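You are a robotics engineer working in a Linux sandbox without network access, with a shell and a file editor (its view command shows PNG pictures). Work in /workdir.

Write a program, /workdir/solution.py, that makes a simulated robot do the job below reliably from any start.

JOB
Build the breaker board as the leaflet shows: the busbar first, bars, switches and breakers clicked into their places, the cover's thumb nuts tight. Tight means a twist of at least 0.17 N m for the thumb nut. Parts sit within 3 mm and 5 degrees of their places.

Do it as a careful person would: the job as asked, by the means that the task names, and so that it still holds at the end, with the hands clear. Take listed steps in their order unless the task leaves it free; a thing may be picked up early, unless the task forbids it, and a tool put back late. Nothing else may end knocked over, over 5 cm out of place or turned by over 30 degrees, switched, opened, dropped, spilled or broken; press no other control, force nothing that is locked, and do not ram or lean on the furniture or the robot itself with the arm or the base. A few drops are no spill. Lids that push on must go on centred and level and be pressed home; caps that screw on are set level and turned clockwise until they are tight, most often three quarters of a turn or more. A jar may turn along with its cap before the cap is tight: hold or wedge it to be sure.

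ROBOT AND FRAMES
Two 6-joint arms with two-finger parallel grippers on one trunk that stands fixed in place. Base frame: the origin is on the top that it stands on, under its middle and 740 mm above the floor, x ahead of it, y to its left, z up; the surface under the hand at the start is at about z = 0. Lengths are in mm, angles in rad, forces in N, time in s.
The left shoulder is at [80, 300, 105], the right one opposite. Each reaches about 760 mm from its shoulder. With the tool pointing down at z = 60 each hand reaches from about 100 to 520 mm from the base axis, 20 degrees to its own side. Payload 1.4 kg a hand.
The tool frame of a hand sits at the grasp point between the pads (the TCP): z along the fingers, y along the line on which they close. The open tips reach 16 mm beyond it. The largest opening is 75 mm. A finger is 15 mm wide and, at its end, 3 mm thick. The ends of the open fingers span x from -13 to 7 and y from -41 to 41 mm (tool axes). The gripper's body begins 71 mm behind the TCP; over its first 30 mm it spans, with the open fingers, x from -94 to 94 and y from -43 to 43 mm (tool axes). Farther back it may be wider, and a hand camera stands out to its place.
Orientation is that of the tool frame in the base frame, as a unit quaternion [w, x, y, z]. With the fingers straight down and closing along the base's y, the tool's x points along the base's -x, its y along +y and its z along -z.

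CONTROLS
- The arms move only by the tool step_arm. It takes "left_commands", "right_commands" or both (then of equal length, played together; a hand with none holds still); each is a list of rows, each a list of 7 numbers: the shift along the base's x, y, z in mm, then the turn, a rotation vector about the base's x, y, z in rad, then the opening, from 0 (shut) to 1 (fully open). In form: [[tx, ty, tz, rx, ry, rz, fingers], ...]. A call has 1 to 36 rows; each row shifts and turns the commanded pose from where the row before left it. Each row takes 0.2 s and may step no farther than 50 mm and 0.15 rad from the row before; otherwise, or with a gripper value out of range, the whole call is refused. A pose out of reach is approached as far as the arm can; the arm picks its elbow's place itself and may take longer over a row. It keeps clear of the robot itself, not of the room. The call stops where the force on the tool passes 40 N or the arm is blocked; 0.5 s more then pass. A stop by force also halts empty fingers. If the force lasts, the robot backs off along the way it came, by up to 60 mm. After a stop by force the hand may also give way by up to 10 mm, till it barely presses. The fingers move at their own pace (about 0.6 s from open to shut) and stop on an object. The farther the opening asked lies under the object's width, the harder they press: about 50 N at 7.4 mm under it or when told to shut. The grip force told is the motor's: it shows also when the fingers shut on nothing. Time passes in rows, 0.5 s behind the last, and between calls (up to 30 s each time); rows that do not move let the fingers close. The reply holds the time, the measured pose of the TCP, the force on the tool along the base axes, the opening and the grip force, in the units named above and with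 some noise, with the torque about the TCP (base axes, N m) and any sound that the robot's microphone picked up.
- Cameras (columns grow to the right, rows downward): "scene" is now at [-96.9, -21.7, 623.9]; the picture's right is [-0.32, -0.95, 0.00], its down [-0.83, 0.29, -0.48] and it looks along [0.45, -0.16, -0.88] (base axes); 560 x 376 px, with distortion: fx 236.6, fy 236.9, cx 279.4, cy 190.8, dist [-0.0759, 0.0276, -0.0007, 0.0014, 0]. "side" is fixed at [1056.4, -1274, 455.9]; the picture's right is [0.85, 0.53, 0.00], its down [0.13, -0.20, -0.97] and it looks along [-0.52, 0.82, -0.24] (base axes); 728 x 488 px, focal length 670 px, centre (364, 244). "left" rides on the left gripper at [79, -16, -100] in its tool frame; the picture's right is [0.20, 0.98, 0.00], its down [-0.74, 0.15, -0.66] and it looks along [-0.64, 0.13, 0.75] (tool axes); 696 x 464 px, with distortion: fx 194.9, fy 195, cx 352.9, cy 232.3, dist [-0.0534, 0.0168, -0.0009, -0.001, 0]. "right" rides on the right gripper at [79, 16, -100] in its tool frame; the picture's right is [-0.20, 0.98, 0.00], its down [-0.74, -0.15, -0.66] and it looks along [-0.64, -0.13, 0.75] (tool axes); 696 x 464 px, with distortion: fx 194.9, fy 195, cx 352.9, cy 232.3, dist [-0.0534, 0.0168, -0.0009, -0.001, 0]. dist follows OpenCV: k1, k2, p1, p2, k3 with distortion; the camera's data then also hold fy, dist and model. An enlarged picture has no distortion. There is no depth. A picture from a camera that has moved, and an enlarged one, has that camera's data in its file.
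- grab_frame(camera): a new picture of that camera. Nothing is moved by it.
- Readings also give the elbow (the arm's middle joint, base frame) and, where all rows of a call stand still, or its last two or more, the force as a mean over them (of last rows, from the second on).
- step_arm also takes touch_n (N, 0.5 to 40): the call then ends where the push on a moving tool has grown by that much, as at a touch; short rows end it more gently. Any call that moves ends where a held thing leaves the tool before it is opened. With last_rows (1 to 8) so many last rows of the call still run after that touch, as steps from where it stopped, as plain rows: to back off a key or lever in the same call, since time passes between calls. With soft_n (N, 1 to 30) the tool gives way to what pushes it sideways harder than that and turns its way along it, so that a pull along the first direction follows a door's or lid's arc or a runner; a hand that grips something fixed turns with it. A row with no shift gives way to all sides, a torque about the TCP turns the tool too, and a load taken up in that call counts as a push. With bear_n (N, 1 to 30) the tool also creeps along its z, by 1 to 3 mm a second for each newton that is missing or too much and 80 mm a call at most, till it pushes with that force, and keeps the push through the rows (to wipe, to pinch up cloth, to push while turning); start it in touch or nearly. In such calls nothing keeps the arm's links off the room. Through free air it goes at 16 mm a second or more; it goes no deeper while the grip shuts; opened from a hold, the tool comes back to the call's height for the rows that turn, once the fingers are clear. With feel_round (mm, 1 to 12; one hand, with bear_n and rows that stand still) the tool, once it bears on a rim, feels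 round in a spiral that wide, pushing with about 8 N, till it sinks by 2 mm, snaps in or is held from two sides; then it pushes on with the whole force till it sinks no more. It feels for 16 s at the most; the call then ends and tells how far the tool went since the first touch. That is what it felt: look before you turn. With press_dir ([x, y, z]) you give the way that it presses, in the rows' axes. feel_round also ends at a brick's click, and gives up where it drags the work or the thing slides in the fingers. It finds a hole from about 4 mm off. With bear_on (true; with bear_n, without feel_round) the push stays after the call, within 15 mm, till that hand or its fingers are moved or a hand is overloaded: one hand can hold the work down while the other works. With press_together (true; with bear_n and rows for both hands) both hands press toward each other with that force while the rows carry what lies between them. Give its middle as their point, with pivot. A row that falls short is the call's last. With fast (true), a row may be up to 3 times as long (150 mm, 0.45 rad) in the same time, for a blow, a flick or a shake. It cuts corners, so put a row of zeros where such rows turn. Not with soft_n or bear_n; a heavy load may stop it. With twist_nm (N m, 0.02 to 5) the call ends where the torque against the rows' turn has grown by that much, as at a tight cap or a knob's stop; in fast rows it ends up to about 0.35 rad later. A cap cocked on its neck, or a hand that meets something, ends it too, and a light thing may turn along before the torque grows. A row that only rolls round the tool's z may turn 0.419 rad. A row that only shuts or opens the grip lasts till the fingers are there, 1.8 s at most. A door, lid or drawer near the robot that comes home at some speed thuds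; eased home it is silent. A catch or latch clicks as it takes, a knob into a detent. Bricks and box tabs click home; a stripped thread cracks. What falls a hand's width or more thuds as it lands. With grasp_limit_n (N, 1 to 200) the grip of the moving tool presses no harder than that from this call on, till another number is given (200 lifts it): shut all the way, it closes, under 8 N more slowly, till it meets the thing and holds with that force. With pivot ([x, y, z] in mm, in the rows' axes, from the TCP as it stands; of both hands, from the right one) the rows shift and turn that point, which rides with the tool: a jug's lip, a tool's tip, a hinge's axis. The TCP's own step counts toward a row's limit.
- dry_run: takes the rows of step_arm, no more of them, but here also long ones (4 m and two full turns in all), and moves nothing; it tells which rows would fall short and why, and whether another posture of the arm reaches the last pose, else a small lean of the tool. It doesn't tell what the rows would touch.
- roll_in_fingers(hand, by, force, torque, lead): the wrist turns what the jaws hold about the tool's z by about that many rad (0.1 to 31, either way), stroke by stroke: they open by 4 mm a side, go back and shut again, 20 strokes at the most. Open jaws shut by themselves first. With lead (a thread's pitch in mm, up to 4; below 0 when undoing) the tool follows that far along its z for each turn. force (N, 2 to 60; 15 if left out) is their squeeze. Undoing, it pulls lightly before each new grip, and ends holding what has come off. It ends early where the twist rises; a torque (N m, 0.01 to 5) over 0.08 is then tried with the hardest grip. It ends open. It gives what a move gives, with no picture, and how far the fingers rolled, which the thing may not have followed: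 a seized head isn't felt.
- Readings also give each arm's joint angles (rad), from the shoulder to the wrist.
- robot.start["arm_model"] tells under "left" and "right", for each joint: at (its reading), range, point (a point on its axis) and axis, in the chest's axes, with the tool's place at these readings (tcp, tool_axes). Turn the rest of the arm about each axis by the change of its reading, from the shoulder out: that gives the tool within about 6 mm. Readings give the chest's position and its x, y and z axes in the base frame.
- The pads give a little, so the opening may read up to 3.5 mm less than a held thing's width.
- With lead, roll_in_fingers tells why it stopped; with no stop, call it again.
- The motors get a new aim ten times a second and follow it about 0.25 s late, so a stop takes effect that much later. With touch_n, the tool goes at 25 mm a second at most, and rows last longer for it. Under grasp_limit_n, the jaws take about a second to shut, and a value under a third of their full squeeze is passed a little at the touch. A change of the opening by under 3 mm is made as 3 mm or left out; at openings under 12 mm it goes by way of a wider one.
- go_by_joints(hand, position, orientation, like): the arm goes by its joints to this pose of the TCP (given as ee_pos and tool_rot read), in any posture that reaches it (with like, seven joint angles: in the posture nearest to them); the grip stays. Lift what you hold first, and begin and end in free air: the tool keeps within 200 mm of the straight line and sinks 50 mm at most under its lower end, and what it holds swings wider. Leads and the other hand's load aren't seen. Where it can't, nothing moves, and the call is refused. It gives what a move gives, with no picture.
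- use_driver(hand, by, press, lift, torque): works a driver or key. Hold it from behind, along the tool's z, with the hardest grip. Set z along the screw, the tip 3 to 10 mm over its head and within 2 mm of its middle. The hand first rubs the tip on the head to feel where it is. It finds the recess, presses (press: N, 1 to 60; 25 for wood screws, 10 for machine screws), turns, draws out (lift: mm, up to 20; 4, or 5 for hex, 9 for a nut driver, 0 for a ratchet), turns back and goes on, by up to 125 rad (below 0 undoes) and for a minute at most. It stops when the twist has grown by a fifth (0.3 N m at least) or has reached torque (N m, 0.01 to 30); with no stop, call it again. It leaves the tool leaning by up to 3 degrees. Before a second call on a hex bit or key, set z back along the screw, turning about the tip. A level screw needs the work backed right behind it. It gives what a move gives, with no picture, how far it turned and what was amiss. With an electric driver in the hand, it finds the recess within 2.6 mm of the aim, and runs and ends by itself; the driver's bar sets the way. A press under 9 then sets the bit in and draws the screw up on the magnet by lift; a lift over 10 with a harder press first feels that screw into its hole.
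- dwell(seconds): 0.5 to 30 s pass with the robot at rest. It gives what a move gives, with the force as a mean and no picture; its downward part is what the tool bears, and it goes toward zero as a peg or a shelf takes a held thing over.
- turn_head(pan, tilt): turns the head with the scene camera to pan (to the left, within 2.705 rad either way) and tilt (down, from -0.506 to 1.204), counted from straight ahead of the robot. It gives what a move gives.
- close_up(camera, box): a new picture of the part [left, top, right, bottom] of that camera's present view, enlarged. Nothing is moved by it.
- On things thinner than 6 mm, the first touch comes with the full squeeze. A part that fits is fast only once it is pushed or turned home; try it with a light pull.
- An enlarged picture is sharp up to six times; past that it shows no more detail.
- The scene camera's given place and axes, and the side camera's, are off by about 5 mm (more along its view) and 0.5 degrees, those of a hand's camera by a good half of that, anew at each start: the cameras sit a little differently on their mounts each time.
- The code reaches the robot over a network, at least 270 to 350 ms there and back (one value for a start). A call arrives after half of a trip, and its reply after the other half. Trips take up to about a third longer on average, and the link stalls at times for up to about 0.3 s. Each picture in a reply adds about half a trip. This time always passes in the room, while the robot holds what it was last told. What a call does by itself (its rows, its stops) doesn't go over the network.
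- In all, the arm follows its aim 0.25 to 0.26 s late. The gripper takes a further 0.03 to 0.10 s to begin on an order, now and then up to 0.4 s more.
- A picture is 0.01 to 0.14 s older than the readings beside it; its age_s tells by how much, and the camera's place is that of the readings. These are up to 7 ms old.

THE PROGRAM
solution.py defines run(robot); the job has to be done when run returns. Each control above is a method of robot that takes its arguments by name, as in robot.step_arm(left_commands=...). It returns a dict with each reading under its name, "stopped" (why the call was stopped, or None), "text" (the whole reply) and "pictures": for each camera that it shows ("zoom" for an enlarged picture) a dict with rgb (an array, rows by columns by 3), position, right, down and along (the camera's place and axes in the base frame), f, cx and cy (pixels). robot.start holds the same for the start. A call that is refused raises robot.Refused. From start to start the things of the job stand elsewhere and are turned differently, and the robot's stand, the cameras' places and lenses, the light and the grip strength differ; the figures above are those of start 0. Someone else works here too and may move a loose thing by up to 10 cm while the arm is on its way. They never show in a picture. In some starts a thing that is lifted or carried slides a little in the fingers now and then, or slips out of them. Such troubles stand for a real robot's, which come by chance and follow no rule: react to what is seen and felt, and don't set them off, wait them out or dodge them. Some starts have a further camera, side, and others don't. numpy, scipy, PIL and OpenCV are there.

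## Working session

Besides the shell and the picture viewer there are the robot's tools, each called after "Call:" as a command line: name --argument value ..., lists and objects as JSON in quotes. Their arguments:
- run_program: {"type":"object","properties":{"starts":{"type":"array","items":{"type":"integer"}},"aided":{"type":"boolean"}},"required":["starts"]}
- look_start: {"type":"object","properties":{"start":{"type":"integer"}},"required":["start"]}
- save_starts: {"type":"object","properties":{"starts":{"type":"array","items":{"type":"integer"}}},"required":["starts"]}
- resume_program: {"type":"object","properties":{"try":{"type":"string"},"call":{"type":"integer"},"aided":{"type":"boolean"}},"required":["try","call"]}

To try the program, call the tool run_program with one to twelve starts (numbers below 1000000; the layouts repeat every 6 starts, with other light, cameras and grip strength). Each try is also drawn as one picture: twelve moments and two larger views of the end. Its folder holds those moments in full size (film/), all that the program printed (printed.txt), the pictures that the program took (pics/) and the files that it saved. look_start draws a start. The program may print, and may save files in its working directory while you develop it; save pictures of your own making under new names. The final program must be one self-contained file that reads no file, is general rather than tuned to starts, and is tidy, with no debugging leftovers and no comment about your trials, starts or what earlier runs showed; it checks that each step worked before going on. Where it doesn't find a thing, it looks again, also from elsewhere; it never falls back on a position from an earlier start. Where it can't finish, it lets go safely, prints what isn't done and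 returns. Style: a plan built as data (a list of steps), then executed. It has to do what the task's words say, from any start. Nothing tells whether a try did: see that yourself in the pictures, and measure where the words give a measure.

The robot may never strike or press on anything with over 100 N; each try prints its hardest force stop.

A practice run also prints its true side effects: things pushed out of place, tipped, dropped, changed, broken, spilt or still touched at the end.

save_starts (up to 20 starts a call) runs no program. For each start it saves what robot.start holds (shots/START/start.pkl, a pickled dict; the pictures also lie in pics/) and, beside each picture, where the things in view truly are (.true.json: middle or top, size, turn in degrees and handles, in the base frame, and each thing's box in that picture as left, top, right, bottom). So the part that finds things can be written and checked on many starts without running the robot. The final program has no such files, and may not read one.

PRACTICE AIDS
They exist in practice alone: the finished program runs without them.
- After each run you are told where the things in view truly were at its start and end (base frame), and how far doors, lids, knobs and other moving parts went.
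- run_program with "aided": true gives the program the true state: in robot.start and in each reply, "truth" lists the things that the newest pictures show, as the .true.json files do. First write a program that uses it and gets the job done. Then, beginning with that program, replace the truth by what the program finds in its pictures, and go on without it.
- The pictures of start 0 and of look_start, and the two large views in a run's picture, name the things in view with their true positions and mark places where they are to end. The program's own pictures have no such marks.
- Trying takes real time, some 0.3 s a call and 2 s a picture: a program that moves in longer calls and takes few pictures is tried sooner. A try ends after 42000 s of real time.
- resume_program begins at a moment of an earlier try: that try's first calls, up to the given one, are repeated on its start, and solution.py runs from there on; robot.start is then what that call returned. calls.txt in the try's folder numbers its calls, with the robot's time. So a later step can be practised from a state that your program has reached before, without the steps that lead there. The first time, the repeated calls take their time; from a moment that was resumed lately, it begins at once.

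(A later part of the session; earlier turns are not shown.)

```bash
cd /workdir && cat src/h_hand.py src/i_job.py
```

```text
# ---------------------------------------------------------------- taking things and putting them down

def park(world, arm):
    if np.abs(arm.q - arm.home).max() > 0.1:
        travel(world, arm, arm.home)


def go(world, arm, tool):
    """Brings one hand to a pose, with the other one out of its way."""
    for other in world.arms:
        if other is not arm:
            park(world, other)
    travel(world, arm, arm.angles(tool))


def look_round(world):
    """Finds everything anew. For what the head doesn't find, the hands look where it cannot see."""
    world.survey()
    table = world.open_table(5, 8) + 8 * UP
    hidden = table[~in_sight(table, world.head, world.bodies())]
    for _ in range(4):
        if not world.board or not world.missing():
            return
        arm, tool, seen = lookout(world, hidden if len(hidden) > 5 else table)
        go(world, arm, tool)
        view = panorama(world.robot, arm.side, arm.tool() @ arm.mount)
        view.even_out(table[in_sight(table, view.T[:3, 3], world.hiding())])
        world.find_loose(view)
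        hidden = hidden[~seen] if len(hidden) > 5 else table[~seen]


def sight_neighbours(world, arm, view, point, *leave_out):
    for other in world.loose:
        if other not in leave_out and other.shape.distance(apply(inv(other.T), [point]))[0] < 70:
            world.sight(arm, [view], other)


def inspect(world, arm, thing):
    views = arm.snap(*thing.regions(12))
    if thing.on_board:
        sight_board(world, arm, views)
    if not world.sight(arm, views, thing):
        thing.on_board = False
        world.blanks.append(thing.T)
        raise Trouble(f'the {thing.kind.name} is not where it was')
    return views


def take(world, thing, option):
    arm, grasp = option.arm, option.grasp
    thing.T = option.start
    world.handled.add(thing.kind.name)
    tool = lambda back: thing.T @ grasp.T @ shift(0, 0, -back)
    arm.grip = min(FULL_OPENING, grasp.width + (TIGHT_PLAY if thing.on_board else JAW_PLAY))
    go(world, arm, tool(APPROACH) if arm.room(tool(APPROACH)) > 0.01 else arm.lifted(tool(0), 25))
    views = inspect(world, arm, thing)
    one_way = thing.kind.folds == 1 and thing.upright()
    if one_way and way_round(views[0], thing.shape, thing.T, world.hiding(thing)) < -0.15:
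        thing.T = thing.T @ turn(0, 0, math.pi)
        raise Trouble(f'the {thing.kind.name} stands the other way round')
    sight_neighbours(world, arm, views[0], apply(tool(0), (0, 0, FINGERTIP)), thing)
    arm.slide(tool(28))
    arm.settle(tool(28), tolerance(tool(28), tool(28), (5, 2.5, 6), 3), 4)
    inspect(world, arm, thing)
    arm.slide(tool(0), 6)
    there = arm.settle(tool(0), tolerance(tool(0), tool(0), (1.5, 1, 1.2), (1.5, 2, 1.5)))
    log('  at grasp', d6(tool(0), arm.tool()), arm.force)  #DBG
    if not there:
        raise Trouble(f'the fingers do not get round the {thing.kind.name}')
    arm.squeeze(0)
    if not -3.5 < arm.opening - grasp.width < 3:
        raise Trouble(f'the fingers missed the {thing.kind.name}')
    arm.hold(thing, grasp)
    thing.on_board = False


def lift(world, arm):
    thing = arm.held
    arm.rise(25)
    guesses = [thing.T @ turn(arm.grasp.lean, 0, 0)] if arm.grasp.lean else ()
    if not world.sight_held(arm, arm.snap(*thing.regions(8)), 1.5, guesses):
        raise Trouble(f'the {thing.kind.name} does not sit well in the fingers')
    log('  in hand', d6(inv(arm.grasp.T), thing.in_hand), arm.opening)  #DBG
    if height_of(thing.shape, thing.T) < 8 and np.linalg.norm((thing.in_hand @ arm.grasp.T)[:3, 3]) > 14:
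        let_go(arm, JAW_PLAY)
        raise Trouble(f'the {thing.kind.name} has not come up with the fingers')


def let_go(arm, play):
    """Opens the fingers by so much and draws them off the thing."""
    arm.held = None
    arm.squeeze(arm.opening + play)
    back = arm.tool() @ shift(0, 0, -25)
    arm.slide(back if arm.room(back, arm.q) > 0.02 else arm.lifted(arm.tool(), 25, arm.q), 8)


def put_down(world, arm, place):
    thing = arm.held
    tool = lambda height: moved(place, height * UP) @ inv(thing.in_hand)
    try:
        go(world, arm, arm.lifted(tool(0), 28))
    except Trouble:
        world.shun(place[:3, 3])
        raise
    views = arm.snap(*thing.regions(8))
    world.sight_held(arm, views, 1.5)
    sight_neighbours(world, arm, views[0], place[:3, 3], thing)
    arm.slide(tool(6), 6)
    arm.settle(tool(6), tolerance(tool(6), place, 5, 2.5), 4)
    arm.dip(height_of(thing.shape, thing.T) + 3, 2.5)
    log('  put down', d6(place, thing.T), arm.force)  #DBG
    if height_of(thing.shape, thing.T) > 9:
        world.shun(place[:3, 3])
        raise Trouble(f'something is in the way under the {thing.kind.name}')
    thing.rest_at(thing.kind.levelled(thing.T), 3, 2)
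    arm.relax()
    let_go(arm, JAW_PLAY)
    inspect(world, arm, thing)
    thing.rest_at(thing.kind.levelled(thing.T), 4, 1.5)


# ---------------------------------------------------------------- putting parts into their places

TRIAL_OFFSETS = [(0, 0), (0, 0), (0, 0.9), (0, -0.9), (0.9, 0), (-0.9, 0),
                 (1.1, 1.1), (-1.1, -1.1), (1.1, -1.1), (-1.1, 1.1)]
NUT_TWIST = 0.32


def sight_board(world, arm, views):
    """Measures where the hand is, by the board and by the cover if that is on."""
    seen = [world.sight(arm, views[:1], thing) for thing in world.fixed if thing.kind.name == 'cover']
    if not any(seen + [world.sight(arm, views, world.board)]):
        arm.spread += FIRST_SPREAD
        raise Trouble('the board is not seen from the hand')


def look(world, arm, slip=0.4):
    """Measures the board and the held part in the same pictures."""
    views = arm.snap(*arm.held.regions(14))
    sight_board(world, arm, views)
    if not (world.sight_held(arm, views, slip) or world.sight_held(arm, views, 4)):
        raise Trouble('the part is not seen in the fingers')


def height_over(seat, thing):
    """How far the higher end of a part is above its seat."""
    return apply(inv(seat) @ thing.T, [(a * thing.shape.high[0], 0, 0) for a in (-1, 1)])[:, 2].max()


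def is_through(thing, seat, gate):
    depth = 3.5 if thing.shape.radius < 25 else min(1.5, gate / 8)
    return height_over(seat, thing) < gate - depth and np.linalg.norm(gap(seat, thing.T)[0][:2]) < 3.5


def back_out(arm, seat, gate):
    arm.slide(moved(arm.tool(), max(5, gate + 5 - height_over(seat, arm.held)) * UP), 6)


def lower_in(world, arm, seat, gates, offset):
    """Takes the held part down through each tight spot, lining it up just above; tells whether it got through."""
    thing = arm.held
    turns = (1.2, min(1.5, 50 / thing.shape.high[0]), min(0.5, 30 / thing.shape.high[0]))
    turns = (2, 2, 20) if thing.kind.folds > 2 else turns
    for gate, bottom in zip(gates, [min(a - 3, b + 3) for a, b in zip(gates, gates[1:])] + [-2]):
        if is_through(thing, seat, gate):
            continue
        if height_over(seat, thing) < gate - 1:
            back_out(arm, seat, gate)
        entry = seat @ shift(*offset, gate)
        for again in (True, False):
            tool = entry @ inv(thing.in_hand)
            arm.line_up(tool, tolerance(tool, entry, (0.4, 0.4, 9), turns), 4 if gate == gates[0] else 2.5)
            log('  lined', d6(seat, thing.T))  #DBG
            if again:
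                look(world, arm)
        arm.dip(height_over(seat, thing) - bottom)
        look(world, arm)
        log('  dipped', d6(seat, thing.T), arm.force)  #DBG
        if not is_through(thing, seat, gate):
            return False
    return True


def press(arm, most):
    """Pushes the held part down harder and harder, till a click is heard."""
    snaps = arm.heard['snap']
    for force in range(10, most + 1, 5):
        arm.press(force)
        log('  press', force, arm.force, arm.torque)  #DBG
        if arm.heard['snap'] > snaps or arm.stopped:
            break
    arm.relax()


def lay(world, arm, seat, force, snaps):
    """Fastens a part that just lies in its place; tells whether it is seen to be all the way down."""
    press(arm, force)
    look(world, arm)
    log('  laid', d6(seat, arm.held.T), height_over(seat, arm.held))  #DBG
    return height_over(seat, arm.held) < min(5, arm.held.shape.high[2] / 6)


def click(world, arm, seat, force, snaps):
    """Fastens a part that has a catch; tells whether one more click than 'snaps' has been heard."""
    if arm.heard['snap'] == snaps:
        press(arm, force)
    else:
        arm.relax()
    return arm.heard['snap'] > snaps


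def leave_on_board(arm, T):
    thing, arm.held = arm.held, None
    thing.T, thing.cov, thing.on_board = T, doubt(1.2, (0.5, 0.5, 0.5 if thing.kind.folds < 3 else 12)), True


def stroke(world, arm, nut, seat, tilt):
    """The joint angles along the longest clockwise turn of the hand round a nut."""
    out = -arm.inward(seat)
    frame = flat_pose(*seat[:2, 3], math.atan2(out[1], out[0]), seat[2, 3])
    hold, others = Grasp((0, 0, 7), NUT_WIDTH, 0, tilt, 0, 0).T, world.bodies(nut)
    halves = [], []
    for way, route in zip((1, -1), halves):
        for angle in np.arange(17) * 0.1 * way:
            tool = frame @ turn(0, 0, angle) @ hold
            q = arm.angles(tool, route[-1] if route else None)
            if arm.chain.room(q) < 0.1 or nearness(palm_shape(arm.side), tool, others, 15) < 15:
                break
            route.append(q)
    return halves[0][:0:-1] + halves[1]


def screw(world, arm, seat, force, snaps):
    """Runs the nut down, stroke by stroke, with a grip so light that it slips before the thread can suffer."""
    nut = arm.held
    press(arm, force)
    strokes = [stroke(world, arm, nut, seat, tilt) for tilt in (0, 10, 20, 30)]
    route = next(s for s in strokes if len(s) >= max(map(len, strokes)) - 2)
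    if len(route) < 5:
        raise Trouble('there is no room to turn the nut')
    leave_on_board(arm, seat @ shift(0, 0, 2))
    place, turned = lambda: int(np.argmin([np.abs(q - arm.q).max() for q in route])), 0.0
    while turned < 7 * math.tau:
        arm.squeeze(NUT_WIDTH + 18)
        arm.play(arm.lead(route[place()::-1]))
        arm.settle(arm.tool(route[0]), np.diag([0.5, 0.5, 0.5, 20, 20, 10]), 3)
        if np.linalg.norm(gap(arm.tool(), arm.tool(route[0]))[0]) > 8:
            raise Trouble('the hand is caught at the nut')
        arm.squeeze(NUT_WIDTH - 3)
        log('  grip', arm.opening, arm.tool()[:3, 3] - seat[:3, 3])  #DBG
        if arm.opening < NUT_WIDTH - 2:
            raise Trouble('the nut is not on its stud')
        arm.play(arm.lead(route[1:]), free=False, twist_nm=0.25)
        turned += 0.1 * max(place(), 3)
        log('  turned', round(turned, 1), arm.force, np.round(100 * arm.torque), arm.tool()[:3, 3] - seat[:3, 3])  #DBG
        if (arm.stopped or arm.torque[2] > 0.2) and arm.twist(NUT_TWIST):
            print(f'A nut is tight at {arm.torque[2]:.2f} N m.')
            arm.relax()
            return True
    raise Trouble('the nut does not get tight')


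def range_error(arm, seat, gate):
    """A small part's distance from the camera is unsure; resting on its gate shows how far off that puts it."""
    eye, part = apply(inv(seat), [(arm.tool() @ arm.mount)[:3, 3], arm.held.T[:3, 3]])
    return np.clip((part - eye)[:2] * (part[2] - gate) / (part - eye)[2], -2, 2)


def bring(world, arm, step, seat):
    over = lambda aside, height: seat @ shift(aside, 0, height) @ inv(arm.held.in_hand)
    go(world, arm, over(2 * step.aside, step.rise))
    look(world, arm, 1.5)
    arm.slide(over(step.aside, step.gates[0] + 7), 6)


def install(world, arm, step, seat):
    thing = arm.held
    snaps, aim = arm.heard['snap'], vec(step.aside / 15, 0)
    for offset in TRIAL_OFFSETS:
        look(world, arm)
        if not lower_in(world, arm, seat, step.gates, aim + offset):
            if thing.shape.radius < 25:
                aim = range_error(arm, seat, step.gates[0])
        elif step.fasten(world, arm, seat, step.force, snaps):
            if arm.held:
                leave_on_board(arm, seat)
            let_go(arm, TIGHT_PLAY)
            return
        back_out(arm, seat, step.gates[-1])
    raise Trouble(f'the {thing.kind.name} does not go in')


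def press_home(world):
    """If a catch has been heard to let go, presses on the clicked parts, the last first, till it has taken again."""
    clicked = [(KINDS[name].pushing, place) for name, place in world.built if KINDS[name].pushing]
    undone = lambda: len(clicked) - sum(arm.heard['snap'] - arm.heard['pop'] for arm in world.arms)
    for pushing, place in reversed(clicked):
        if undone() <= 0:
            break
        tool = world.board.T @ shift(*place) @ pushing.T
        arm = world.handiest(tool)
        arm.grip = pushing.width
        go(world, arm, arm.lifted(tool, 35))
        sight_board(world, arm, arm.snap())
        arm.line_up(tool, tolerance(tool, tool, (1, 1.5, 9), 2), 6)
        arm.dip(9)
        log('  press home', place, d6(tool, arm.tool()))  #DBG
        press(arm, 45)
        arm.rise(35)
    world.arms[0].heard['snap'] += undone()


def check_seat(world, arm, thing, seat):
    views = arm.snap(*thing.regions(14))
    sight_board(world, arm, views)
    if not world.sight(arm, views, thing):
        raise Trouble(f'the {thing.kind.name} is not seen in its place')
    d, w = gap(seat, thing.T)
    w = w[:2] if thing.kind.folds > 2 else w
    log('  seated', thing.kind.name, d6(seat, thing.T))  #DBG
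    if np.linalg.norm(d) > 3 or np.linalg.norm(w) > math.radians(5):
        raise Trouble(f'the {thing.kind.name} does not sit in its place')


# ---------------------------------------------------------------- the job

Step = collections.namedtuple('Step', 'part place rise aside gates fasten force')

# place: on the board. rise, aside: where the part comes from. gates: heights over the place where it gets tight.
# force: how hard it is pressed down at the most, in N.
PLAN = [
    Step('busbar', (0, -36.4, 4), 40, 0, (10,), lay, 25),
    Step('blue neutral bar', (-48, 64, 18), 30, 0, (5.5,), click, 45),
    Step('green earth bar', (48, 64, 18), 30, 0, (5.5,), click, 45),
    Step('black main switch', (-72, 0, 25.5), 32, 5, (4.7,), click, 45),
    Step('orange safety switch', (-36, 0, 25.5), 32, 6, (4.7,), click, 45),
    Step('red breaker', (-9, 0, 25.5), 32, 6, (4.7,), click, 45),
    Step('yellow breaker', (9, 0, 25.5), 32, 6, (4.7,), click, 45),
    Step('yellow breaker', (27, 0, 25.5), 32, 6, (4.7,), click, 45),
    Step('blue breaker', (45, 0, 25.5), 32, 6, (4.7,), click, 45),
    Step('blue breaker', (63, 0, 25.5), 32, 6, (4.7,), click, 45),
    Step('green breaker', (81, 0, 25.5), 32, 4, (16.2, 4.7), click, 45),
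    Step('cover', (0, 0, 12.2), 100, 0, (18.5, 13.4, 9.8), lay, 10),
    Step('thumb nut', (-102, -62, 76.5), 30, 0, (11.5,), screw, 10),
    Step('thumb nut', (102, 62, 76.5), 30, 0, (11.5,), screw, 10),
]
ATTEMPTS = 12
FAILURES = (Trouble, ValueError, RuntimeError, cv2.error)   # the libraries raise these on a picture of no use


def choose(world, step):
    """The part to take next and its move: into its place if that goes well, else to a handier spot."""
    things = [t for t in world.loose if t.kind.name == step.part]
    if not things:
        raise Trouble(f'no {step.part} is in sight')
    approach = world.board.T[:3, :3] @ (2 * step.aside, 0, step.rise)
    options = fittings(world, things[0], world.board.T @ shift(*step.place), approach)
    if not options:
        raise Trouble(f'the place of the {step.part} cannot be reached')
    for thing in things:
        if thing.on_board:
            start = min((thing.T @ twin for twin in thing.kind.twins), key=lambda T: np.abs(T - options[0].end).sum())
            return options[0]._replace(start=start), thing, True
    moves = [(direct_move(world, t, options), t, True) for t in things]
    moves = [m for m in moves if m[0]]
    if not any(move.cost < options[0].cost + 5 or thing.shifted for move, thing, _ in moves):
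        shifts = [(shifting_move(world, t, options[:1]), t, False) for t in things]
        moves += [(move._replace(cost=move.cost + 2), thing, False) for move, thing, _ in shifts if move]
    if moves:
        return min(moves, key=lambda m: m[0].cost)
    move, neighbour = clearing_move(world, things[0])
    if move is None:
        world.mishaps.clear()
        world.blanks.append(things[0].T)
        raise Trouble(f'the {step.part} cannot be grasped')
    return move, neighbour, False


def move_part(world, step):
    """Takes the step's part into its place, or to a spot from where that can be done."""
    move, thing, direct = choose(world, step)
    log('MOVE', thing.kind.name, thing.T[:2, 3], describe(move), 'direct' if direct else move.end[:2, 3])  #DBG
    arm, in_place = move.arm, thing.on_board
    world.mishaps.append((arm.side, move.start @ move.grasp.T))
    take(world, thing, move)
    if not in_place:
        lift(world, arm)
    world.mishaps[-1] = (arm.side, move.end @ move.grasp.T)
    if direct:
        if not in_place:
            bring(world, arm, step, move.end)
        install(world, arm, step, move.end)
        check_seat(world, arm, thing, move.end)
        world.build_in(thing, step.place, thing.kind.name.endswith(('switch', 'breaker')))
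    else:
        thing.shifted = True
        put_down(world, arm, move.end)
    world.mishaps.pop()


def carry_out(world, step):
    checkpoint(step)  #DBG
    for _ in range(10):
        if (step.part, step.place) not in world.built:
            move_part(world, step)
    if (step.part, step.place) not in world.built:
        raise Trouble(f'the {step.part} cannot be brought within reach')
    if step.fasten is click:
        press_home(world)


def withdraw(world):
    """Leaves both hands empty and clear of everything."""
    for arm in world.arms:
        if np.abs(arm.q - arm.home).max() > 0.1:
            if not arm.held:
                arm.squeeze(max(arm.grip, arm.opening + TIGHT_PLAY))
            if arm.tool()[2, 3] < 200:
                arm.rise(25)
        if arm.held:
            move = setting_down(world, arm.held, [Option(0.0, arm, arm.grasp, None, None)])
            if move is None:
                raise Trouble(f'there is no room to put the {arm.held.kind.name} down')
            put_down(world, arm, move.end)
        park(world, arm)


def release(world):
    """The last resort: lowers what a hand still holds till it rests on something, and lets go."""
    for arm in world.arms:
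        if arm.held:
            arm.slide(moved(arm.tool(), -(height_of(arm.held.shape, arm.held.T) + 5) * UP), touch_n=8)
            let_go(arm, JAW_PLAY)


def persist(world, action, *details):
    """Tries an action till it works, starting afresh each time; returns why it doesn't, or None."""
    for attempt in range(ATTEMPTS):
        try:
            if attempt:
                withdraw(world)
                look_round(world)
            return action(world, *details)
        except (*FAILURES, world.robot.Refused) as trouble:
            log('TROUBLE', trouble)  #DBG
            print(f'Setback: {trouble}.')
            reason = trouble
    return reason


def prepare(world):
    """Measures the hands' cameras, finds everything, and has a hand learn from the board how its readings err."""
    if world.elbow_room is None:
        for arm in world.arms:
            world.find_mount(arm)
            park(world, arm)
        look_round(world)
    if not world.board:
        raise Trouble('the board is not in sight')
    tool = world.board.T @ Grasp((0, 0, 110), 0, 0, 6, 0, 0).T
    arm = world.handiest(tool)
    go(world, arm, tool)
    sight_board(world, arm, arm.snap())


def execute(world, plan):
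    """Does the steps in their order; returns why it stopped short, or None."""
    reason = persist(world, prepare)
    for step in plan:
        reason = reason or persist(world, carry_out, step)
    return reason


def run(robot):
    world = World(robot, [step.part for step in PLAN])
    reason = execute(world, PLAN)
    if persist(world, withdraw):
        try:
            release(world)
            withdraw(world)
        except (*FAILURES, robot.Refused) as trouble:
            print(f'The hands are not clear, since {trouble}.')
    if reason:
        print(f'Not done, since {reason}:', ', '.join(step.part for step in PLAN[len(world.built):]))
    else:
        print('The board is built.')
```

```bash
cd /workdir && cat src/e_arm.py src/f_world.py
```

```text
# ---------------------------------------------------------------- arms

FRICTION = vec(4, 22, 16, 13, 14, 14) / 1000       # how far each joint trails its command, rad
STIFFNESS = vec(80, 85, 72, 10, 10, 10) * 1000     # N mm / rad
FIRST_SPREAD = np.diag(np.r_[[0.015, 0.015, 0.015, 0.04, 0.04, 0.04], [8, 8, 2], np.zeros(6)] ** 2)
FULL_OPENING = 75.0


class Trouble(Exception):
    """A step cannot be done this way."""


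def tool_reading(reply, side):
    w, x, y, z = reply[side + '_tool_rot']
    return pose(Rotation.from_quat([x, y, z, w]).as_matrix(), reply[side + '_ee_pos'])


def zoom_on(robot, camera, view, points, most):
    """An enlarged picture of the part of a view that holds these points."""
    pixels = view.project(points)
    size = vec(view.width, view.height)
    half = size / 2 * min(1.0, max(1 / most, (np.ptp(pixels, axis=0) / size).max()))
    middle = np.clip((pixels.min(0) + pixels.max(0)) / 2, half, size - half)
    frame = [float(v) for v in (*np.maximum(middle - half, 0), *np.minimum(middle + half, size))]
    zoom = View(robot.close_up(camera=camera, box=frame)['pictures']['zoom'])
    zoom.T = view.T @ inv(view.told) @ zoom.told
    return zoom


def panorama(robot, camera, T=None):
    """All that a camera sees, put together from nine enlarged pictures."""
    frame = View(robot.grab_frame(camera=camera)['pictures'][camera])
    tiles = []
    for i, j in sorted(itertools.product(range(3), repeat=2), key=lambda ij: abs(ij[0] - 1) + abs(ij[1] - 1)):
        part = (0.32 * vec(i, j, i, j) + (0, 0, 0.36, 0.36)) * ([frame.width, frame.height] * 2)
        tiles.append(robot.close_up(camera=camera, box=[float(v) for v in part.round(1)])['pictures']['zoom'])
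    view = stitched(tiles)
    if T is not None:
        view.T = T @ inv(frame.told) @ view.told
    return view


class Arm:
    """One arm. It learns from its camera how its readings err, and leads its joints through their friction."""

    def __init__(self, robot, side):
        self.robot, self.side = robot, side
        self.chain = Chain(robot.start['arm_model'][side], vec(*robot.start['chest position']))
        self.mount = inv(tool_reading(robot.start, side)) @ View(robot.start['pictures'][side]).told
        self.eyes = []                              # where the camera was told to be, in the tool's frame as read
        self.errors = np.zeros(15)                  # six joints, the base's shift, the tool's shift and turn
        self.spread = FIRST_SPREAD.copy()
        self.lag = np.zeros(6)                      # command less reading, joint by joint
        self.grip = FULL_OPENING
        self.held, self.grasp, self.width_held = None, None, 0.0
        self.heard = collections.Counter()          # 'snap' as a catch takes, 'pop' as one lets go
        self.q = None
        self.read(robot.start)
        self.forget(1.0)
        self.home = self.q.copy()

    def read(self, reply):
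        coarse = vec(*reply[self.side + '_joint angles'])[Chain.USED]
        T, J = self.chain.jacobian(coarse)
        fine = J[:3] * 0.0003 ** 2
        miss = vec(*reply[self.side + '_ee_pos']) - T[:3, 3]
        q = coarse + fine.T @ np.linalg.solve(fine @ J[:3].T + 0.1 ** 2 * np.eye(3), miss)
        if self.q is not None:
            self.forget(np.abs(q - self.q).max())
        self.q, self.reading = q, tool_reading(reply, self.side)
        self.stopped = bool(reply.get('stopped')) or 'hand out of reach' in reply.get('text', '')
        self.force = vec(*reply.get(self.side + '_mean force', reply[self.side + '_wrist_force']))
        self.torque = vec(*reply[self.side + '_torque'])
        self.opening = reply[self.side + '_width']
        self.heard.update(re.findall('snap|pop', str(reply.get('heard'))))
        if self.held:
            self.held.T = self.tool() @ self.held.in_hand

    def forget(self, turned):
        """What was learned about the tool's local error fades as the joints turn."""
        keep = math.exp(-turned / 0.6 - 0.01)
        fade = np.r_[np.ones(9), np.full(6, keep)]
        self.errors *= fade
        self.spread *= np.outer(fade, fade)
        self.spread[9:, 9:] += (1 - keep ** 2) * doubt(1.5, 0.5)

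    def tool(self, q=None):
        """Where the tool truly is."""
        T = self.chain.forward((self.q if q is None else q) + self.errors[:6])
        return moved(T, self.errors[6:9] + self.errors[9:12], self.errors[12:])

    def angles(self, T, near=None):
        """The readings at which the tool truly has the pose T."""
        bare = moved(T, -self.errors[6:9] - self.errors[9:12], -self.errors[12:])
        q = self.chain.inverse(bare, None if near is None else near + self.errors[:6])
        return None if q is None else q - self.errors[:6]

    def influence(self, point):
        """How the errors shift and turn a point that rides with the tool."""
        T, J = self.chain.jacobian(self.q + self.errors[:6])
        carry = np.eye(6)
        carry[:3, 3:] = -skew(point - T[:3, 3])
        return carry @ np.hstack([J, np.eye(6)[:, :3], np.eye(6)])

    def hold(self, thing, grasp):
        self.held, self.grasp, self.width_held = thing, grasp, self.opening
        thing.in_hand = inv(self.tool()) @ thing.T

    def bodies(self):
        T = self.tool()
        return [(fingers_shape(round(self.opening)), T), (palm_shape(self.side), T)]

    def skeleton(self, q):
        """Points along the links, from the shoulder to the fingers."""
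        T, points, _ = self.chain.links(q)
        joints = np.vstack([points[1:5], T[:3, 3]])
        return np.linspace(joints[:-1], joints[1:], 7).reshape(-1, 3)

    def bulk(self, q):
        """Balls that cover the forearm and the motors of the wrist: their middles and radii."""
        _, points, axes = self.chain.links(q + self.errors[:6])
        motor = points[4] + 30 * axes[4] * np.sign(axes[4] @ (points[4] - points[5]))
        return np.vstack([np.linspace(points[2], points[3], 7), motor]) + self.errors[6:9], vec(*[30] * 6, 42, 42)

    def room(self, T, near=None):
        """How far from their limits the joints are at a pose of the tool; below 0 where it is out of reach."""
        return self.chain.room(self.angles(T, near))

    def inward(self, T):
        return unit((self.chain.points[0] - T[:3, 3]) * (1, 1, 0))

    def lifted(self, T, height, near=None):
        """The pose so much higher; at the edge of its reach the tool leans outward as well."""
        axis = np.cross(UP, self.inward(T))
        poses = (moved(T, height * UP, axis * lean) for lean in np.arange(0, 0.5, 0.035))
        return next((P for P in poses if self.room(P, near) > 0.025), T)

    def snap(self, *regions, most=4):
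        """A picture from the hand once it has come to rest, and an enlarged one of each set of points."""
        for count in range(5):
            view = View(self.robot.grab_frame(camera=self.side)['pictures'][self.side])
            self.eyes.append((inv(self.reading) @ view.told)[:3, 3])
            usual = np.linalg.norm(self.eyes[-1] - np.median(self.eyes, axis=0)) < 1.1
            if usual or count and np.linalg.norm(self.eyes[-1] - self.eyes[-2]) < 0.3:
                break
            self.squeeze(self.grip)
        view.T = self.tool() @ self.mount
        return [view] + [zoom_on(self.robot, self.side, view, points, most) for points in regions]

    def play(self, aims, grips=None, rest=1, free=True, **options):
        """Commands these joint angles one after the other."""
        expected, aim = self.q, self.q + self.lag
        grips = [self.grip] * len(aims) if grips is None else grips
        rows, T = [], self.chain.forward(aim)
        for aim, self.grip in zip(aims, grips):
            goal = self.chain.forward(aim)
            d, w = gap(T, goal)
            count = int(max(np.linalg.norm(d) / 48, np.linalg.norm(w) / 0.145)) + 1
            rows += [[*map(float, d / count), *map(float, w / count), self.grip / FULL_OPENING]] * count
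            T, expected = goal, np.clip(expected, aim - FRICTION, aim + FRICTION)
        rows += [[0.0] * 6 + [self.grip / FULL_OPENING]] * rest
        trust = np.clip(0.5 + 4 * np.ptp([self.q + self.lag, *aims], axis=0), 0, 0.9)
        for first in range(0, len(rows), 36):
            self.read(self.robot.step_arm(**{self.side + '_commands': rows[first:first + 36]}, **options))
            if self.stopped:
                self.lag = np.zeros(6)
            if self.held and self.opening < self.width_held - 3:
                self.held = None
                raise Trouble('a part has slipped out of the fingers')
            if self.stopped:
                return
        self.lag = aim - self.q
        if free:
            self.lag = np.clip(self.lag + trust * (self.q - expected), -1.6 * FRICTION, 1.6 * FRICTION)

    def deflection(self, force=(0, 0, 0), torque=(0, 0, 0)):
        """How far the commands must lead the joints for the tool to exert this force (N) and torque (N m)."""
        return self.chain.jacobian(self.q)[1].T @ np.r_[force, 1000 * np.asarray(torque)] / STIFFNESS

    def lead(self, route):
        """Commands for a route of joint angles, each ahead of its joint by the friction."""
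        lag, last, aims = np.clip(self.lag, -FRICTION, FRICTION), self.q.copy(), []
        for q in route:
            moving = np.abs(q - last) > 0.002
            lag = np.where(moving, FRICTION * np.sign(q - last), lag)
            last = np.where(moving, q, last)
            aims.append(last + lag)
        return aims

    def line(self, goal, step):
        """The joint angles along a straight line from the tool to the goal."""
        here, q, route = self.tool(), self.q, []
        d, w = gap(here, goal)
        count = int(max(np.linalg.norm(d), 300 * np.linalg.norm(w)) / step) + 1
        for k in range(count):
            q = self.angles(between(here, goal, (k + 1) / count), q)
            if self.chain.room(q) < -0.03:
                raise Trouble('the hand does not reach there')
            route.append(q)
        return route

    def slide(self, goal, step=12, **options):
        self.play(self.lead(self.line(goal, step)), **options)

    def rise(self, height):
        self.slide(self.lifted(self.tool(), height, self.q), 8)

    def squeeze(self, opening):
        self.play([self.q + self.lag], [min(opening, FULL_OPENING)], rest=2, free=False)

    def tipped(self, q, rise):
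        """The angles q with the shoulder alone turned so that the tool rises by so many mm."""
        rate = self.chain.jacobian(q)[1][2, 1]
        return q + np.eye(6)[1] * rise / rate

    def dip(self, depth, push=4.0):
        """Lowers the tool by the shoulder alone, which keeps its line best, till it is down or is pushed back."""
        goal = self.tool()[2, 3] - depth
        for _ in range(5):
            drop = min(self.tool()[2, 3] - goal, 13)
            step, lag = self.tipped(self.q, -drop) - self.q, 0.2 * self.lag
            lag[1] = max(FRICTION[1], self.lag[1] * np.sign(step[1])) * np.sign(step[1])
            rows = int(drop) // 2 + 1
            self.play([self.q + lag + step * (k + 1) / rows for k in range(rows)], rest=2, free=False)
            if self.tool()[2, 3] < goal + 1 or self.force[2] > push or self.stopped:
                break

    def press(self, force):
        self.play([self.q + self.deflection(force=-force * UP)], rest=2, free=False)

    def twist(self, torque):
        """Twists clockwise about the upright, a little at a time; tells whether it meets with this torque."""
        for _ in range(6):
            lead = self.deflection(torque=min(self.torque[2] - 1.3 * torque, 0) * UP)
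            self.play([self.q + self.lag + lead], rest=3, free=False)
            log('    twist', np.round(100 * self.torque), self.force)  #DBG
            if self.torque[2] > torque:
                return True
        return False

    def relax(self):
        self.play(np.linspace(self.q + self.lag, self.q, 7)[1:], rest=2, free=False)

    def line_up(self, goal, weights, above):
        """Settles so far above a goal that a dip will take the tool through it."""
        q = self.angles(goal, self.q)
        if self.chain.room(q) < 0:
            raise Trouble('the hand does not reach there')
        hover = self.tool(self.tipped(q, above))
        d, w = gap(self.tool(), hover)
        if np.linalg.norm(d) > 4 or np.linalg.norm(w) > 0.03:
            self.slide(hover, 6)
        swing = self.chain.jacobian(q)[1][:, 1]
        level = np.eye(6) - np.outer(swing / swing[2], np.eye(6)[2])
        self.settle(hover, np.vstack([weights @ level, np.eye(6)[2] / (0.7 * above)]))

    def settle(self, goal, weights, tries=16):
        """Nudges as few joints as it takes till the weighted miss from the goal is small; tells whether it is."""
        for k in range(tries + 1):
            miss = weights @ np.concatenate(gap(self.tool(), goal))
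            if np.linalg.norm(miss) < max(1, 0.25 * (k - 2)):
                return True
            if k == tries or self.stopped or np.linalg.norm(self.force) > 16:
                return False
            J = weights @ self.chain.jacobian(self.q + self.errors[:6])[1]
            options = []
            for chosen in itertools.product((0, 1), repeat=6):
                A = J * chosen
                step = np.linalg.solve(A.T @ A + 100 * np.eye(6), A.T @ miss)
                scatter = 0.0015 ** 2 * (A * A).sum()
                options.append((((miss - A @ step) ** 2).sum() + scatter, chosen, step))
            _, chosen, step = min(options[1:], key=lambda option: option[0])
            way = np.sign(step)
            ahead = np.maximum(self.lag * way, 0.8 * FRICTION)
            self.play([self.q + np.where(chosen, step + way * ahead, 0.2 * self.lag)])


def tolerance(tool, frame, shifts, turns):
    """Weights for a miss of the tool, from what a frame that rides with it may be off: mm and degrees, own axes."""
    carry = np.eye(6)
    carry[:3, 3:] = -skew(frame[:3, 3] - tool[:3, 3])
    own = np.kron(np.eye(2), frame[:3, :3].T)
    return np.diag(1 / np.r_[np.ones(3) * shifts, np.radians(np.ones(3) * turns)]) @ own @ carry


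# ---------------------------------------------------------------- what stands where

WORK_AREA = ((-50, -650), (900, 350))
TABLE_SAMPLES = table_grid((100, -500), (600, 200), 10).reshape(-1, 3)
HEAD_POSES = [(-0.3, 1.05), (-0.7, 0.95), (0.2, 0.95)]
MAP_CELL = 10


class Thing:
    """A rigid thing, where it is thought to be, and how surely."""

    def __init__(self, kind, T, shifts, turns):
        self.kind, self.shape = kind, kind.shape
        self.in_hand, self.shifted, self.hemmed_in, self.on_board = None, False, False, False
        self.rest_at(T, shifts, turns)

    def rest_at(self, T, shifts, turns):
        """It rests at this pose, give or take so many mm and degrees along the table."""
        self.T, self.cov = T, doubt((shifts, shifts, min(shifts, 0.3)), (min(turns, 0.2), min(turns, 0.2), turns))

    def upright(self):
        return self.T[2, 2] > 0.8

    def corners(self, margin=0.0):
        spans = zip(self.shape.low - margin, self.shape.high + margin)
        return apply(self.T, list(itertools.product(*spans)))

    def regions(self, margin):
        """What to enlarge to see it well: all of a small thing, both ends of a long one."""
        if self.shape.high[0] < 50:
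            return [self.corners(margin)]
        spans = list(zip(self.shape.low - margin, self.shape.high + margin))[1:]
        return [apply(self.T, list(itertools.product((end - 25, end + 25), *spans))) for end in (-75, 75)]


class World:
    """The things on the table and the two arms."""

    def __init__(self, robot, wanted):
        self.robot = robot
        self.arms = [Arm(robot, side) for side in ('right', 'left')]
        self.arms[0].home[0] -= 1.1 * self.arms[0].chain.axes[0][2]     # it rests swung out of the head's view
        self.stand = stand_shape()
        self.wanted = collections.Counter(wanted)   # the loose things by kind
        self.board, self.fixed, self.loose = None, [], []
        self.built = []                             # the names and places of the parts that are built in
        self.handled = set()                        # the names of the parts that were reached for, and may have fallen
        self.head, self.elbow_room = None, None     # where the head's camera is, and a map of the free table
        self.blanks = []                            # the poses of things that were not found or reached there
        self.mishaps = []                           # the sides and tool poses of moves that went wrong

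    def bodies(self, *leave_out):
        return [(self.stand, np.eye(4))] + [(t.shape, t.T) for t in self.fixed + self.loose if t not in leave_out]

    def hiding(self, *things):
        """All that may stand between a camera and these things."""
        return self.bodies(*things) + [body for arm in self.arms for body in arm.bodies()]

    def handiest(self, tool):
        return max(self.arms, key=lambda arm: arm.room(tool))

    def missing(self):
        return self.wanted - collections.Counter(t.kind.name for t in self.loose)

    def build_in(self, thing, place, merge):
        """A part has reached its place on the board; a merged one becomes part of the board's shape."""
        self.loose.remove(thing)
        self.handled.discard(thing.kind.name)
        self.wanted[thing.kind.name] -= 1
        self.built.append((thing.kind.name, place))
        if merge:
            self.board.shape = Shape(self.board.shape.solids + [s.shifted(place) for s in thing.shape.solids], 3.0)
        else:
            thing.rest_at(self.board.T @ shift(*place), 0.5, 0.3)
            self.fixed.append(thing)

    # ---- looking over the table

    def head_view(self, pan, tilt):
        self.robot.turn_head(pan=pan, tilt=tilt)
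        view = panorama(self.robot, 'scene')
        view.even_out(TABLE_SAMPLES)
        return view

    def find_fixed(self, view):
        """The leaflet and the board. The board's pose as the head sees it defines the frame of all else."""
        for kind in (KINDS['leaflet'], KINDS['board']):
            if not any(t.kind is kind for t in self.fixed):
                fits = spot(view, kind, kind.rests[0], WORK_AREA, self.hiding())
                log('find', kind.name, [round(f.score, 2) for f in fits])  #DBG
                if fits and fits[0].score > kind.least_afar:
                    self.fixed.append(Thing(kind, kind.levelled(fits[0].T), 0.02, 0.01))
        self.board = next((t for t in self.fixed if t.kind.name == 'board'), None)

    def find_loose(self, view):
        """First what stands upright, then what may have fallen over."""
        for fallen, kind in itertools.product((False, True), KINDS.values()):
            while self.missing()[kind.name] and (fallen or kind.name not in self.handled):
                rests = kind.rests if fallen else kind.rests[:1]
                fits = [f for rest in rests for f in spot(view, kind, rest, WORK_AREA, self.hiding())]
                log('find', kind.name, [(round(f.score, 2), f.T[:2, 3].round().tolist(), f.T[2, :3].round().tolist()) for f in best_first(fits)[:3]])  #DBG
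                fits = [f for f in fits if f.score > kind.least_afar and self.may_stand(kind, f.T[:3, 3])]
                if not fits:
                    break
                T = max(fits, key=self.credit).T
                self.loose.append(Thing(kind, kind.levelled(T), 4, 1.5 if kind.folds < 3 else 12))

    def distance_out(self, points):
        """How far out from the nearer arm's foot these points lie."""
        return np.min([np.linalg.norm((points - arm.chain.points[0])[..., :2], axis=-1) for arm in self.arms], axis=0)

    def may_stand(self, kind, point):
        """Whether a part could be at this point: off the robot's own feet, and about within its reach."""
        return self.stand.distance(point[None])[0] > 8 and self.distance_out(point) < 700 + kind.shape.radius

    def credit(self, fit):
        """A match counts for less where a hand has looked or reached for the like in vain."""
        return fit.score * 0.5 ** sum(np.linalg.norm(gap(fit.T, T)[0]) < 25 for T in self.blanks)

    def map_table(self, view):
        """Notes how far each place is from the table's edges and from things that are no part of the job."""
        self.head, places = view.T[:3, 3], table_grid(*WORK_AREA, MAP_CELL)
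        hidden = ~in_sight(places.reshape(-1, 3), self.head, self.bodies())
        known = cv2.dilate(hidden.reshape(places.shape[:2]).astype(np.uint8), np.ones((3, 3)))
        free = np.pad(cv2.medianBlur((bare_table(view, places) | known).astype(np.uint8), 3), 1)
        self.elbow_room = MAP_CELL * cv2.distanceTransform(free, cv2.DIST_L2, 3)[1:-1, 1:-1]

    def open_table(self, from_edges, from_things, *leave_out):
        """Points of the table within reach that are so far from its edges and from the things on it."""
        places = table_grid(*WORK_AREA, MAP_CELL)[::3, ::3][self.elbow_room[::3, ::3] > from_edges]
        room = np.min([shape.distance(apply(inv(T), places + z * UP))
                       for shape, T in self.bodies(*leave_out) for z in (8, 60)], axis=0)
        return places[(room > from_things) & (self.distance_out(places) < 620)]

    def shun(self, point):
        """Nothing more is to be put down round this point."""
        apart = np.linalg.norm(table_grid(*WORK_AREA, MAP_CELL) - point, axis=2)
        self.elbow_room = np.minimum(self.elbow_room, apart - 40)

    def survey(self):
        """Finds everything anew; what stays missing is sought with the head turned elsewhere."""
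        self.loose = [thing for thing in self.loose if thing.on_board]
        for head in HEAD_POSES:
            view = self.head_view(*head)
            self.find_fixed(view)
            self.find_loose(view)
            if head is HEAD_POSES[0]:
                self.map_table(view)
            if len(self.fixed) > 1 and not self.missing():
                return

    # ---- measuring with the hands' cameras

    def find_mount(self, arm):
        """Measures where the hand's camera sits, by the open fingers in its picture."""
        fingers, T = fingers_shape(arm.opening, 1.0), arm.tool()
        views = arm.snap(apply(T, [(0, -40, 20), (0, 40, 20), (0, 0, -35)]), most=3.5)
        cov = doubt(3.5, 0.05) + doubt(0, 0.25, views[0].T[:3, 3] - T[:3, 3])
        starts = [T] + search(views[0], fingers, [T], cov, 16)
        rough = [fit_pose(views[:1], fingers, T, cov, start=S, reaches=(12, 8, 5, 3)) for S in starts]
        fit = best_first(fit_pose(views[1:], fingers, T, cov, start=f.T, reaches=(8, 5, 3)) for f in rough)[0]
        if fit.score > 0.3:
            arm.mount = inv(fit.T) @ views[0].T
        log('mount', arm.side, round(fit.score, 2), arm.mount[:3, 3])  #DBG
        return fit.score > 0.3

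    def match(self, views, thing, cov, guesses=()):
        """Fits a thing near its expected pose; where that is unsure, several matches are weighed."""
        shape, others, wide = thing.shape, self.hiding(thing), views[0]
        far = np.linalg.norm(apply(thing.T, shape.middle) - wide.T[:3, 3])
        blur = math.sqrt(np.trace(cov[:3, :3])) / far
        fit_in = lambda some, start, *reaches: fit_pose(some, shape, thing.T, cov, others, start, reaches, 600)
        starts = [thing.T, *guesses]
        if blur * wide.focal[0] > 3:
            radius = int(2.5 * blur * wide.focal[0])
            aside = vec(1.2 * blur * far, 0, 0)
            ring = [moved(thing.T, rot(UP * k * math.pi / 4) @ aside) for k in range(8) if radius > 40]
            slid = search(wide, shape, starts + ring, cov, min(40, radius), others, 6 if ring else 3)
            fits = best_first(fit_in([wide], T, 10, 6, 3) for T in starts + slid)
            starts = [thing.T] + [f.T for f in fits[:2]]
            for view in views[1:2] if shape.radius < 70 else ():
                starts += search(view, shape, [thing.T], cov, min(70, int(2.5 * blur * view.focal[0])), others, 2)
            fits = best_first(fit_in(views, T, 10, 6, 4, 3) for T in distinct(starts))
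            if fits and thing.kind.period:
                starts = [fits[0].T @ shift(k * thing.kind.period, 0, 0) for k in (-2, -1, 1, 2)]
                fits += best_first(fit_in(views, T, 7, 4, 3) for T in starts)
            if len(fits) > 1:
                misses = [np.concatenate(gap(thing.T, f.T)) for f in fits]
                doubts = 4 * discord(wide, shape, [f.T for f in fits], others)
                doubts += [miss @ np.linalg.solve(cov, miss) / 120 for miss in misses]
                fits = [fits[np.argmax(np.exp(-doubts) * [f.score for f in fits])]]
        else:
            fits = best_first(fit_in([wide], T, 5, 3) for T in starts)
            fits = best_first(fit_in(views, f.T, 7, 4, 3) for f in fits[:1])
        log('   match', thing.kind.name, [(round(f.score, 2), f.count) for f in fits[:1]], fits and d6(thing.T, fits[0].T))  #DBG
        return fits[0] if fits and fits[0].score > thing.kind.least_near else None

    def sight(self, arm, views, thing):
        """Finds a resting thing in the hand's pictures, and corrects both its pose and the arm's errors."""
        H = arm.influence(thing.T[:3, 3])
        prior = H @ arm.spread @ H.T + thing.cov
        fit = self.match(views, thing, prior)
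        if fit is None:
            return None
        loose, sharp = np.linalg.inv(prior), np.linalg.inv(fit.cov)
        temper = np.linalg.inv(np.eye(6) + (sharp - loose) @ doubt(0.12, 0.08))
        after = np.linalg.inv(loose + temper @ (sharp - loose))
        offset = after @ temper @ sharp @ np.concatenate(gap(thing.T, fit.T))
        if offset @ loose @ offset > 60 and thing in self.loose:
            log('   surprise', round(offset @ loose @ offset))  #DBG
            return None
        gain = arm.spread @ H.T @ loose
        arm.errors -= gain @ offset
        arm.spread -= gain @ (prior - after) @ gain.T
        own = thing.cov @ loose @ offset
        thing.T = moved(thing.T, own[:3], own[3:])
        if arm.held:
            arm.held.T = arm.tool() @ arm.held.in_hand
        for view in views:
            view.T = arm.tool() @ arm.mount
        return fit

    def sight_held(self, arm, views, slip, guesses=()):
        """Measures how the held thing sits between the fingers; it may have slid by about 2 * slip mm."""
        thing, T = arm.held, arm.tool()
        axes = np.kron(np.eye(2), T[:3, :3])
        pivot = T[:3, :3].T @ (apply(T, (0, 0, 10)) - thing.T[:3, 3])
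        cov = axes @ doubt((2 * slip, 0.7, 2 * slip), (1.0, 3 * slip, 1.0), pivot) @ axes.T
        fit = self.match(views, thing, cov, guesses)
        if fit:
            thing.T, thing.in_hand = fit.T, inv(T) @ fit.T
        return fit
```

```bash
cd /workdir && ls runs | tail -15; ls runs/055_start303 | head; cat runs/055_start303/printed.txt; grep -n "twist_nm" runs/055_start303/calls.txt | head -5; wc -l runs/055_start303/calls.txt
```

```text
054_start129
054_start130
054_start131
055_start300
055_start301
055_start302
055_start303
055_start304
055_start305
055_start306
055_start307
055_start308
055_start309
055_start310
055_start311
calls.txt
film
film.png
pics
printed.txt
solution.py
Setback: the board is not seen from the hand.
Setback: the green earth bar is not where it was.
Setback: the hand does not reach there.
Setback: a part has slipped out of the fingers.
Setback: a part has slipped out of the fingers.
Setback: a part has slipped out of the fingers.
Setback: a part has slipped out of the fingers.
Setback: the nut does not get tight.
Setback: the nut does not get tight.
Setback: the nut does not get tight.
Setback: the nut does not get tight.
Setback: the nut does not get tight.
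Setback: the nut does not get tight.
Setback: the nut does not get tight.
Setback: the nut does not get tight.
Setback: the nut does not get tight.
Setback: the nut does not get tight.
Setback: the nut does not get tight.
Not done, since the nut does not get tight: thumb nut, thumb nut
2413 runs/055_start303/calls.txt
```

```bash
cd /workdir && sed -n '1,3p;1180,1260p' runs/055_start303/calls.txt | cut -c1-260
```

```text
1 0.2 s grab_frame
2 0.7 s close_up
3 7.4 s step_arm
1180 1972.6 s grab_frame
1181 1973.1 s close_up
1182 1975.4 s step_arm
1183 1978.1 s step_arm
1184 1979.5 s step_arm
1185 1981.9 s step_arm
1186 1983.6 s step_arm
1187 1985.4 s step_arm
1188 1985.7 s grab_frame
1189 1986.2 s close_up
1190 1993.4 s step_arm
1191 2001.6 s step_arm
1192 2005.8 s step_arm
1193 2006.2 s grab_frame
1194 2007.7 s step_arm
1195 2008.1 s grab_frame
1196 2008.6 s close_up
1197 2010.3 s step_arm
1198 2010.6 s grab_frame
1199 2012.2 s step_arm
1200 2012.6 s grab_frame
1201 2014.2 s step_arm
1202 2014.5 s grab_frame
1203 2015.0 s close_up
1204 2017.5 s step_arm
1205 2018.7 s step_arm
1206 2020.3 s step_arm
1207 2022.2 s step_arm
1208 2022.5 s grab_frame
1209 2024.1 s step_arm
1210 2024.4 s grab_frame
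1211 2026.0 s step_arm
1212 2026.3 s grab_frame
1213 2028.0 s step_arm
1214 2028.3 s grab_frame
1215 2029.8 s step_arm
1216 2030.2 s grab_frame
1217 2031.8 s step_arm
1218 2032.1 s close_up
1219 2040.1 s step_arm
1220 2040.4 s grab_frame
1221 2040.9 s close_up
1222 2044.3 s step_arm
1223 2044.6 s grab_frame
1224 2045.1 s close_up
1225 2046.9 s step_arm
1226 2048.1 s step_arm
1227 2049.3 s step_arm
1228 2050.6 s step_arm
1229 2051.8 s step_arm
1230 2053.1 s step_arm
1231 2054.3 s step_arm
1232 2055.5 s step_arm
1233 2056.7 s step_arm
1234 2058.0 s step_arm
1235 2058.3 s grab_frame
1236 2058.8 s close_up
1237 2060.6 s step_arm
1238 2063.1 s step_arm
1239 2064.9 s step_arm
1240 2066.3 s step_arm
1241 2067.8 s step_arm
1242 2068.1 s grab_frame
1243 2068.6 s close_up
1244 2070.4 s step_arm
1245 2071.6 s step_arm
1246 2072.9 s step_arm
1247 2074.1 s step_arm
1248 2075.3 s step_arm
1249 2076.6 s step_arm
1250 2077.8 s step_arm
1251 2078.1 s grab_frame
1252 2078.6 s close_up
1253 2080.4 s step_arm
1254 2081.6 s step_arm
1255 2082.9 s step_arm
1256 2084.1 s step_arm
1257 2085.3 s step_arm
1258 2086.5 s step_arm
1259 2087.8 s step_arm
1260 2089.0 s step_arm
```

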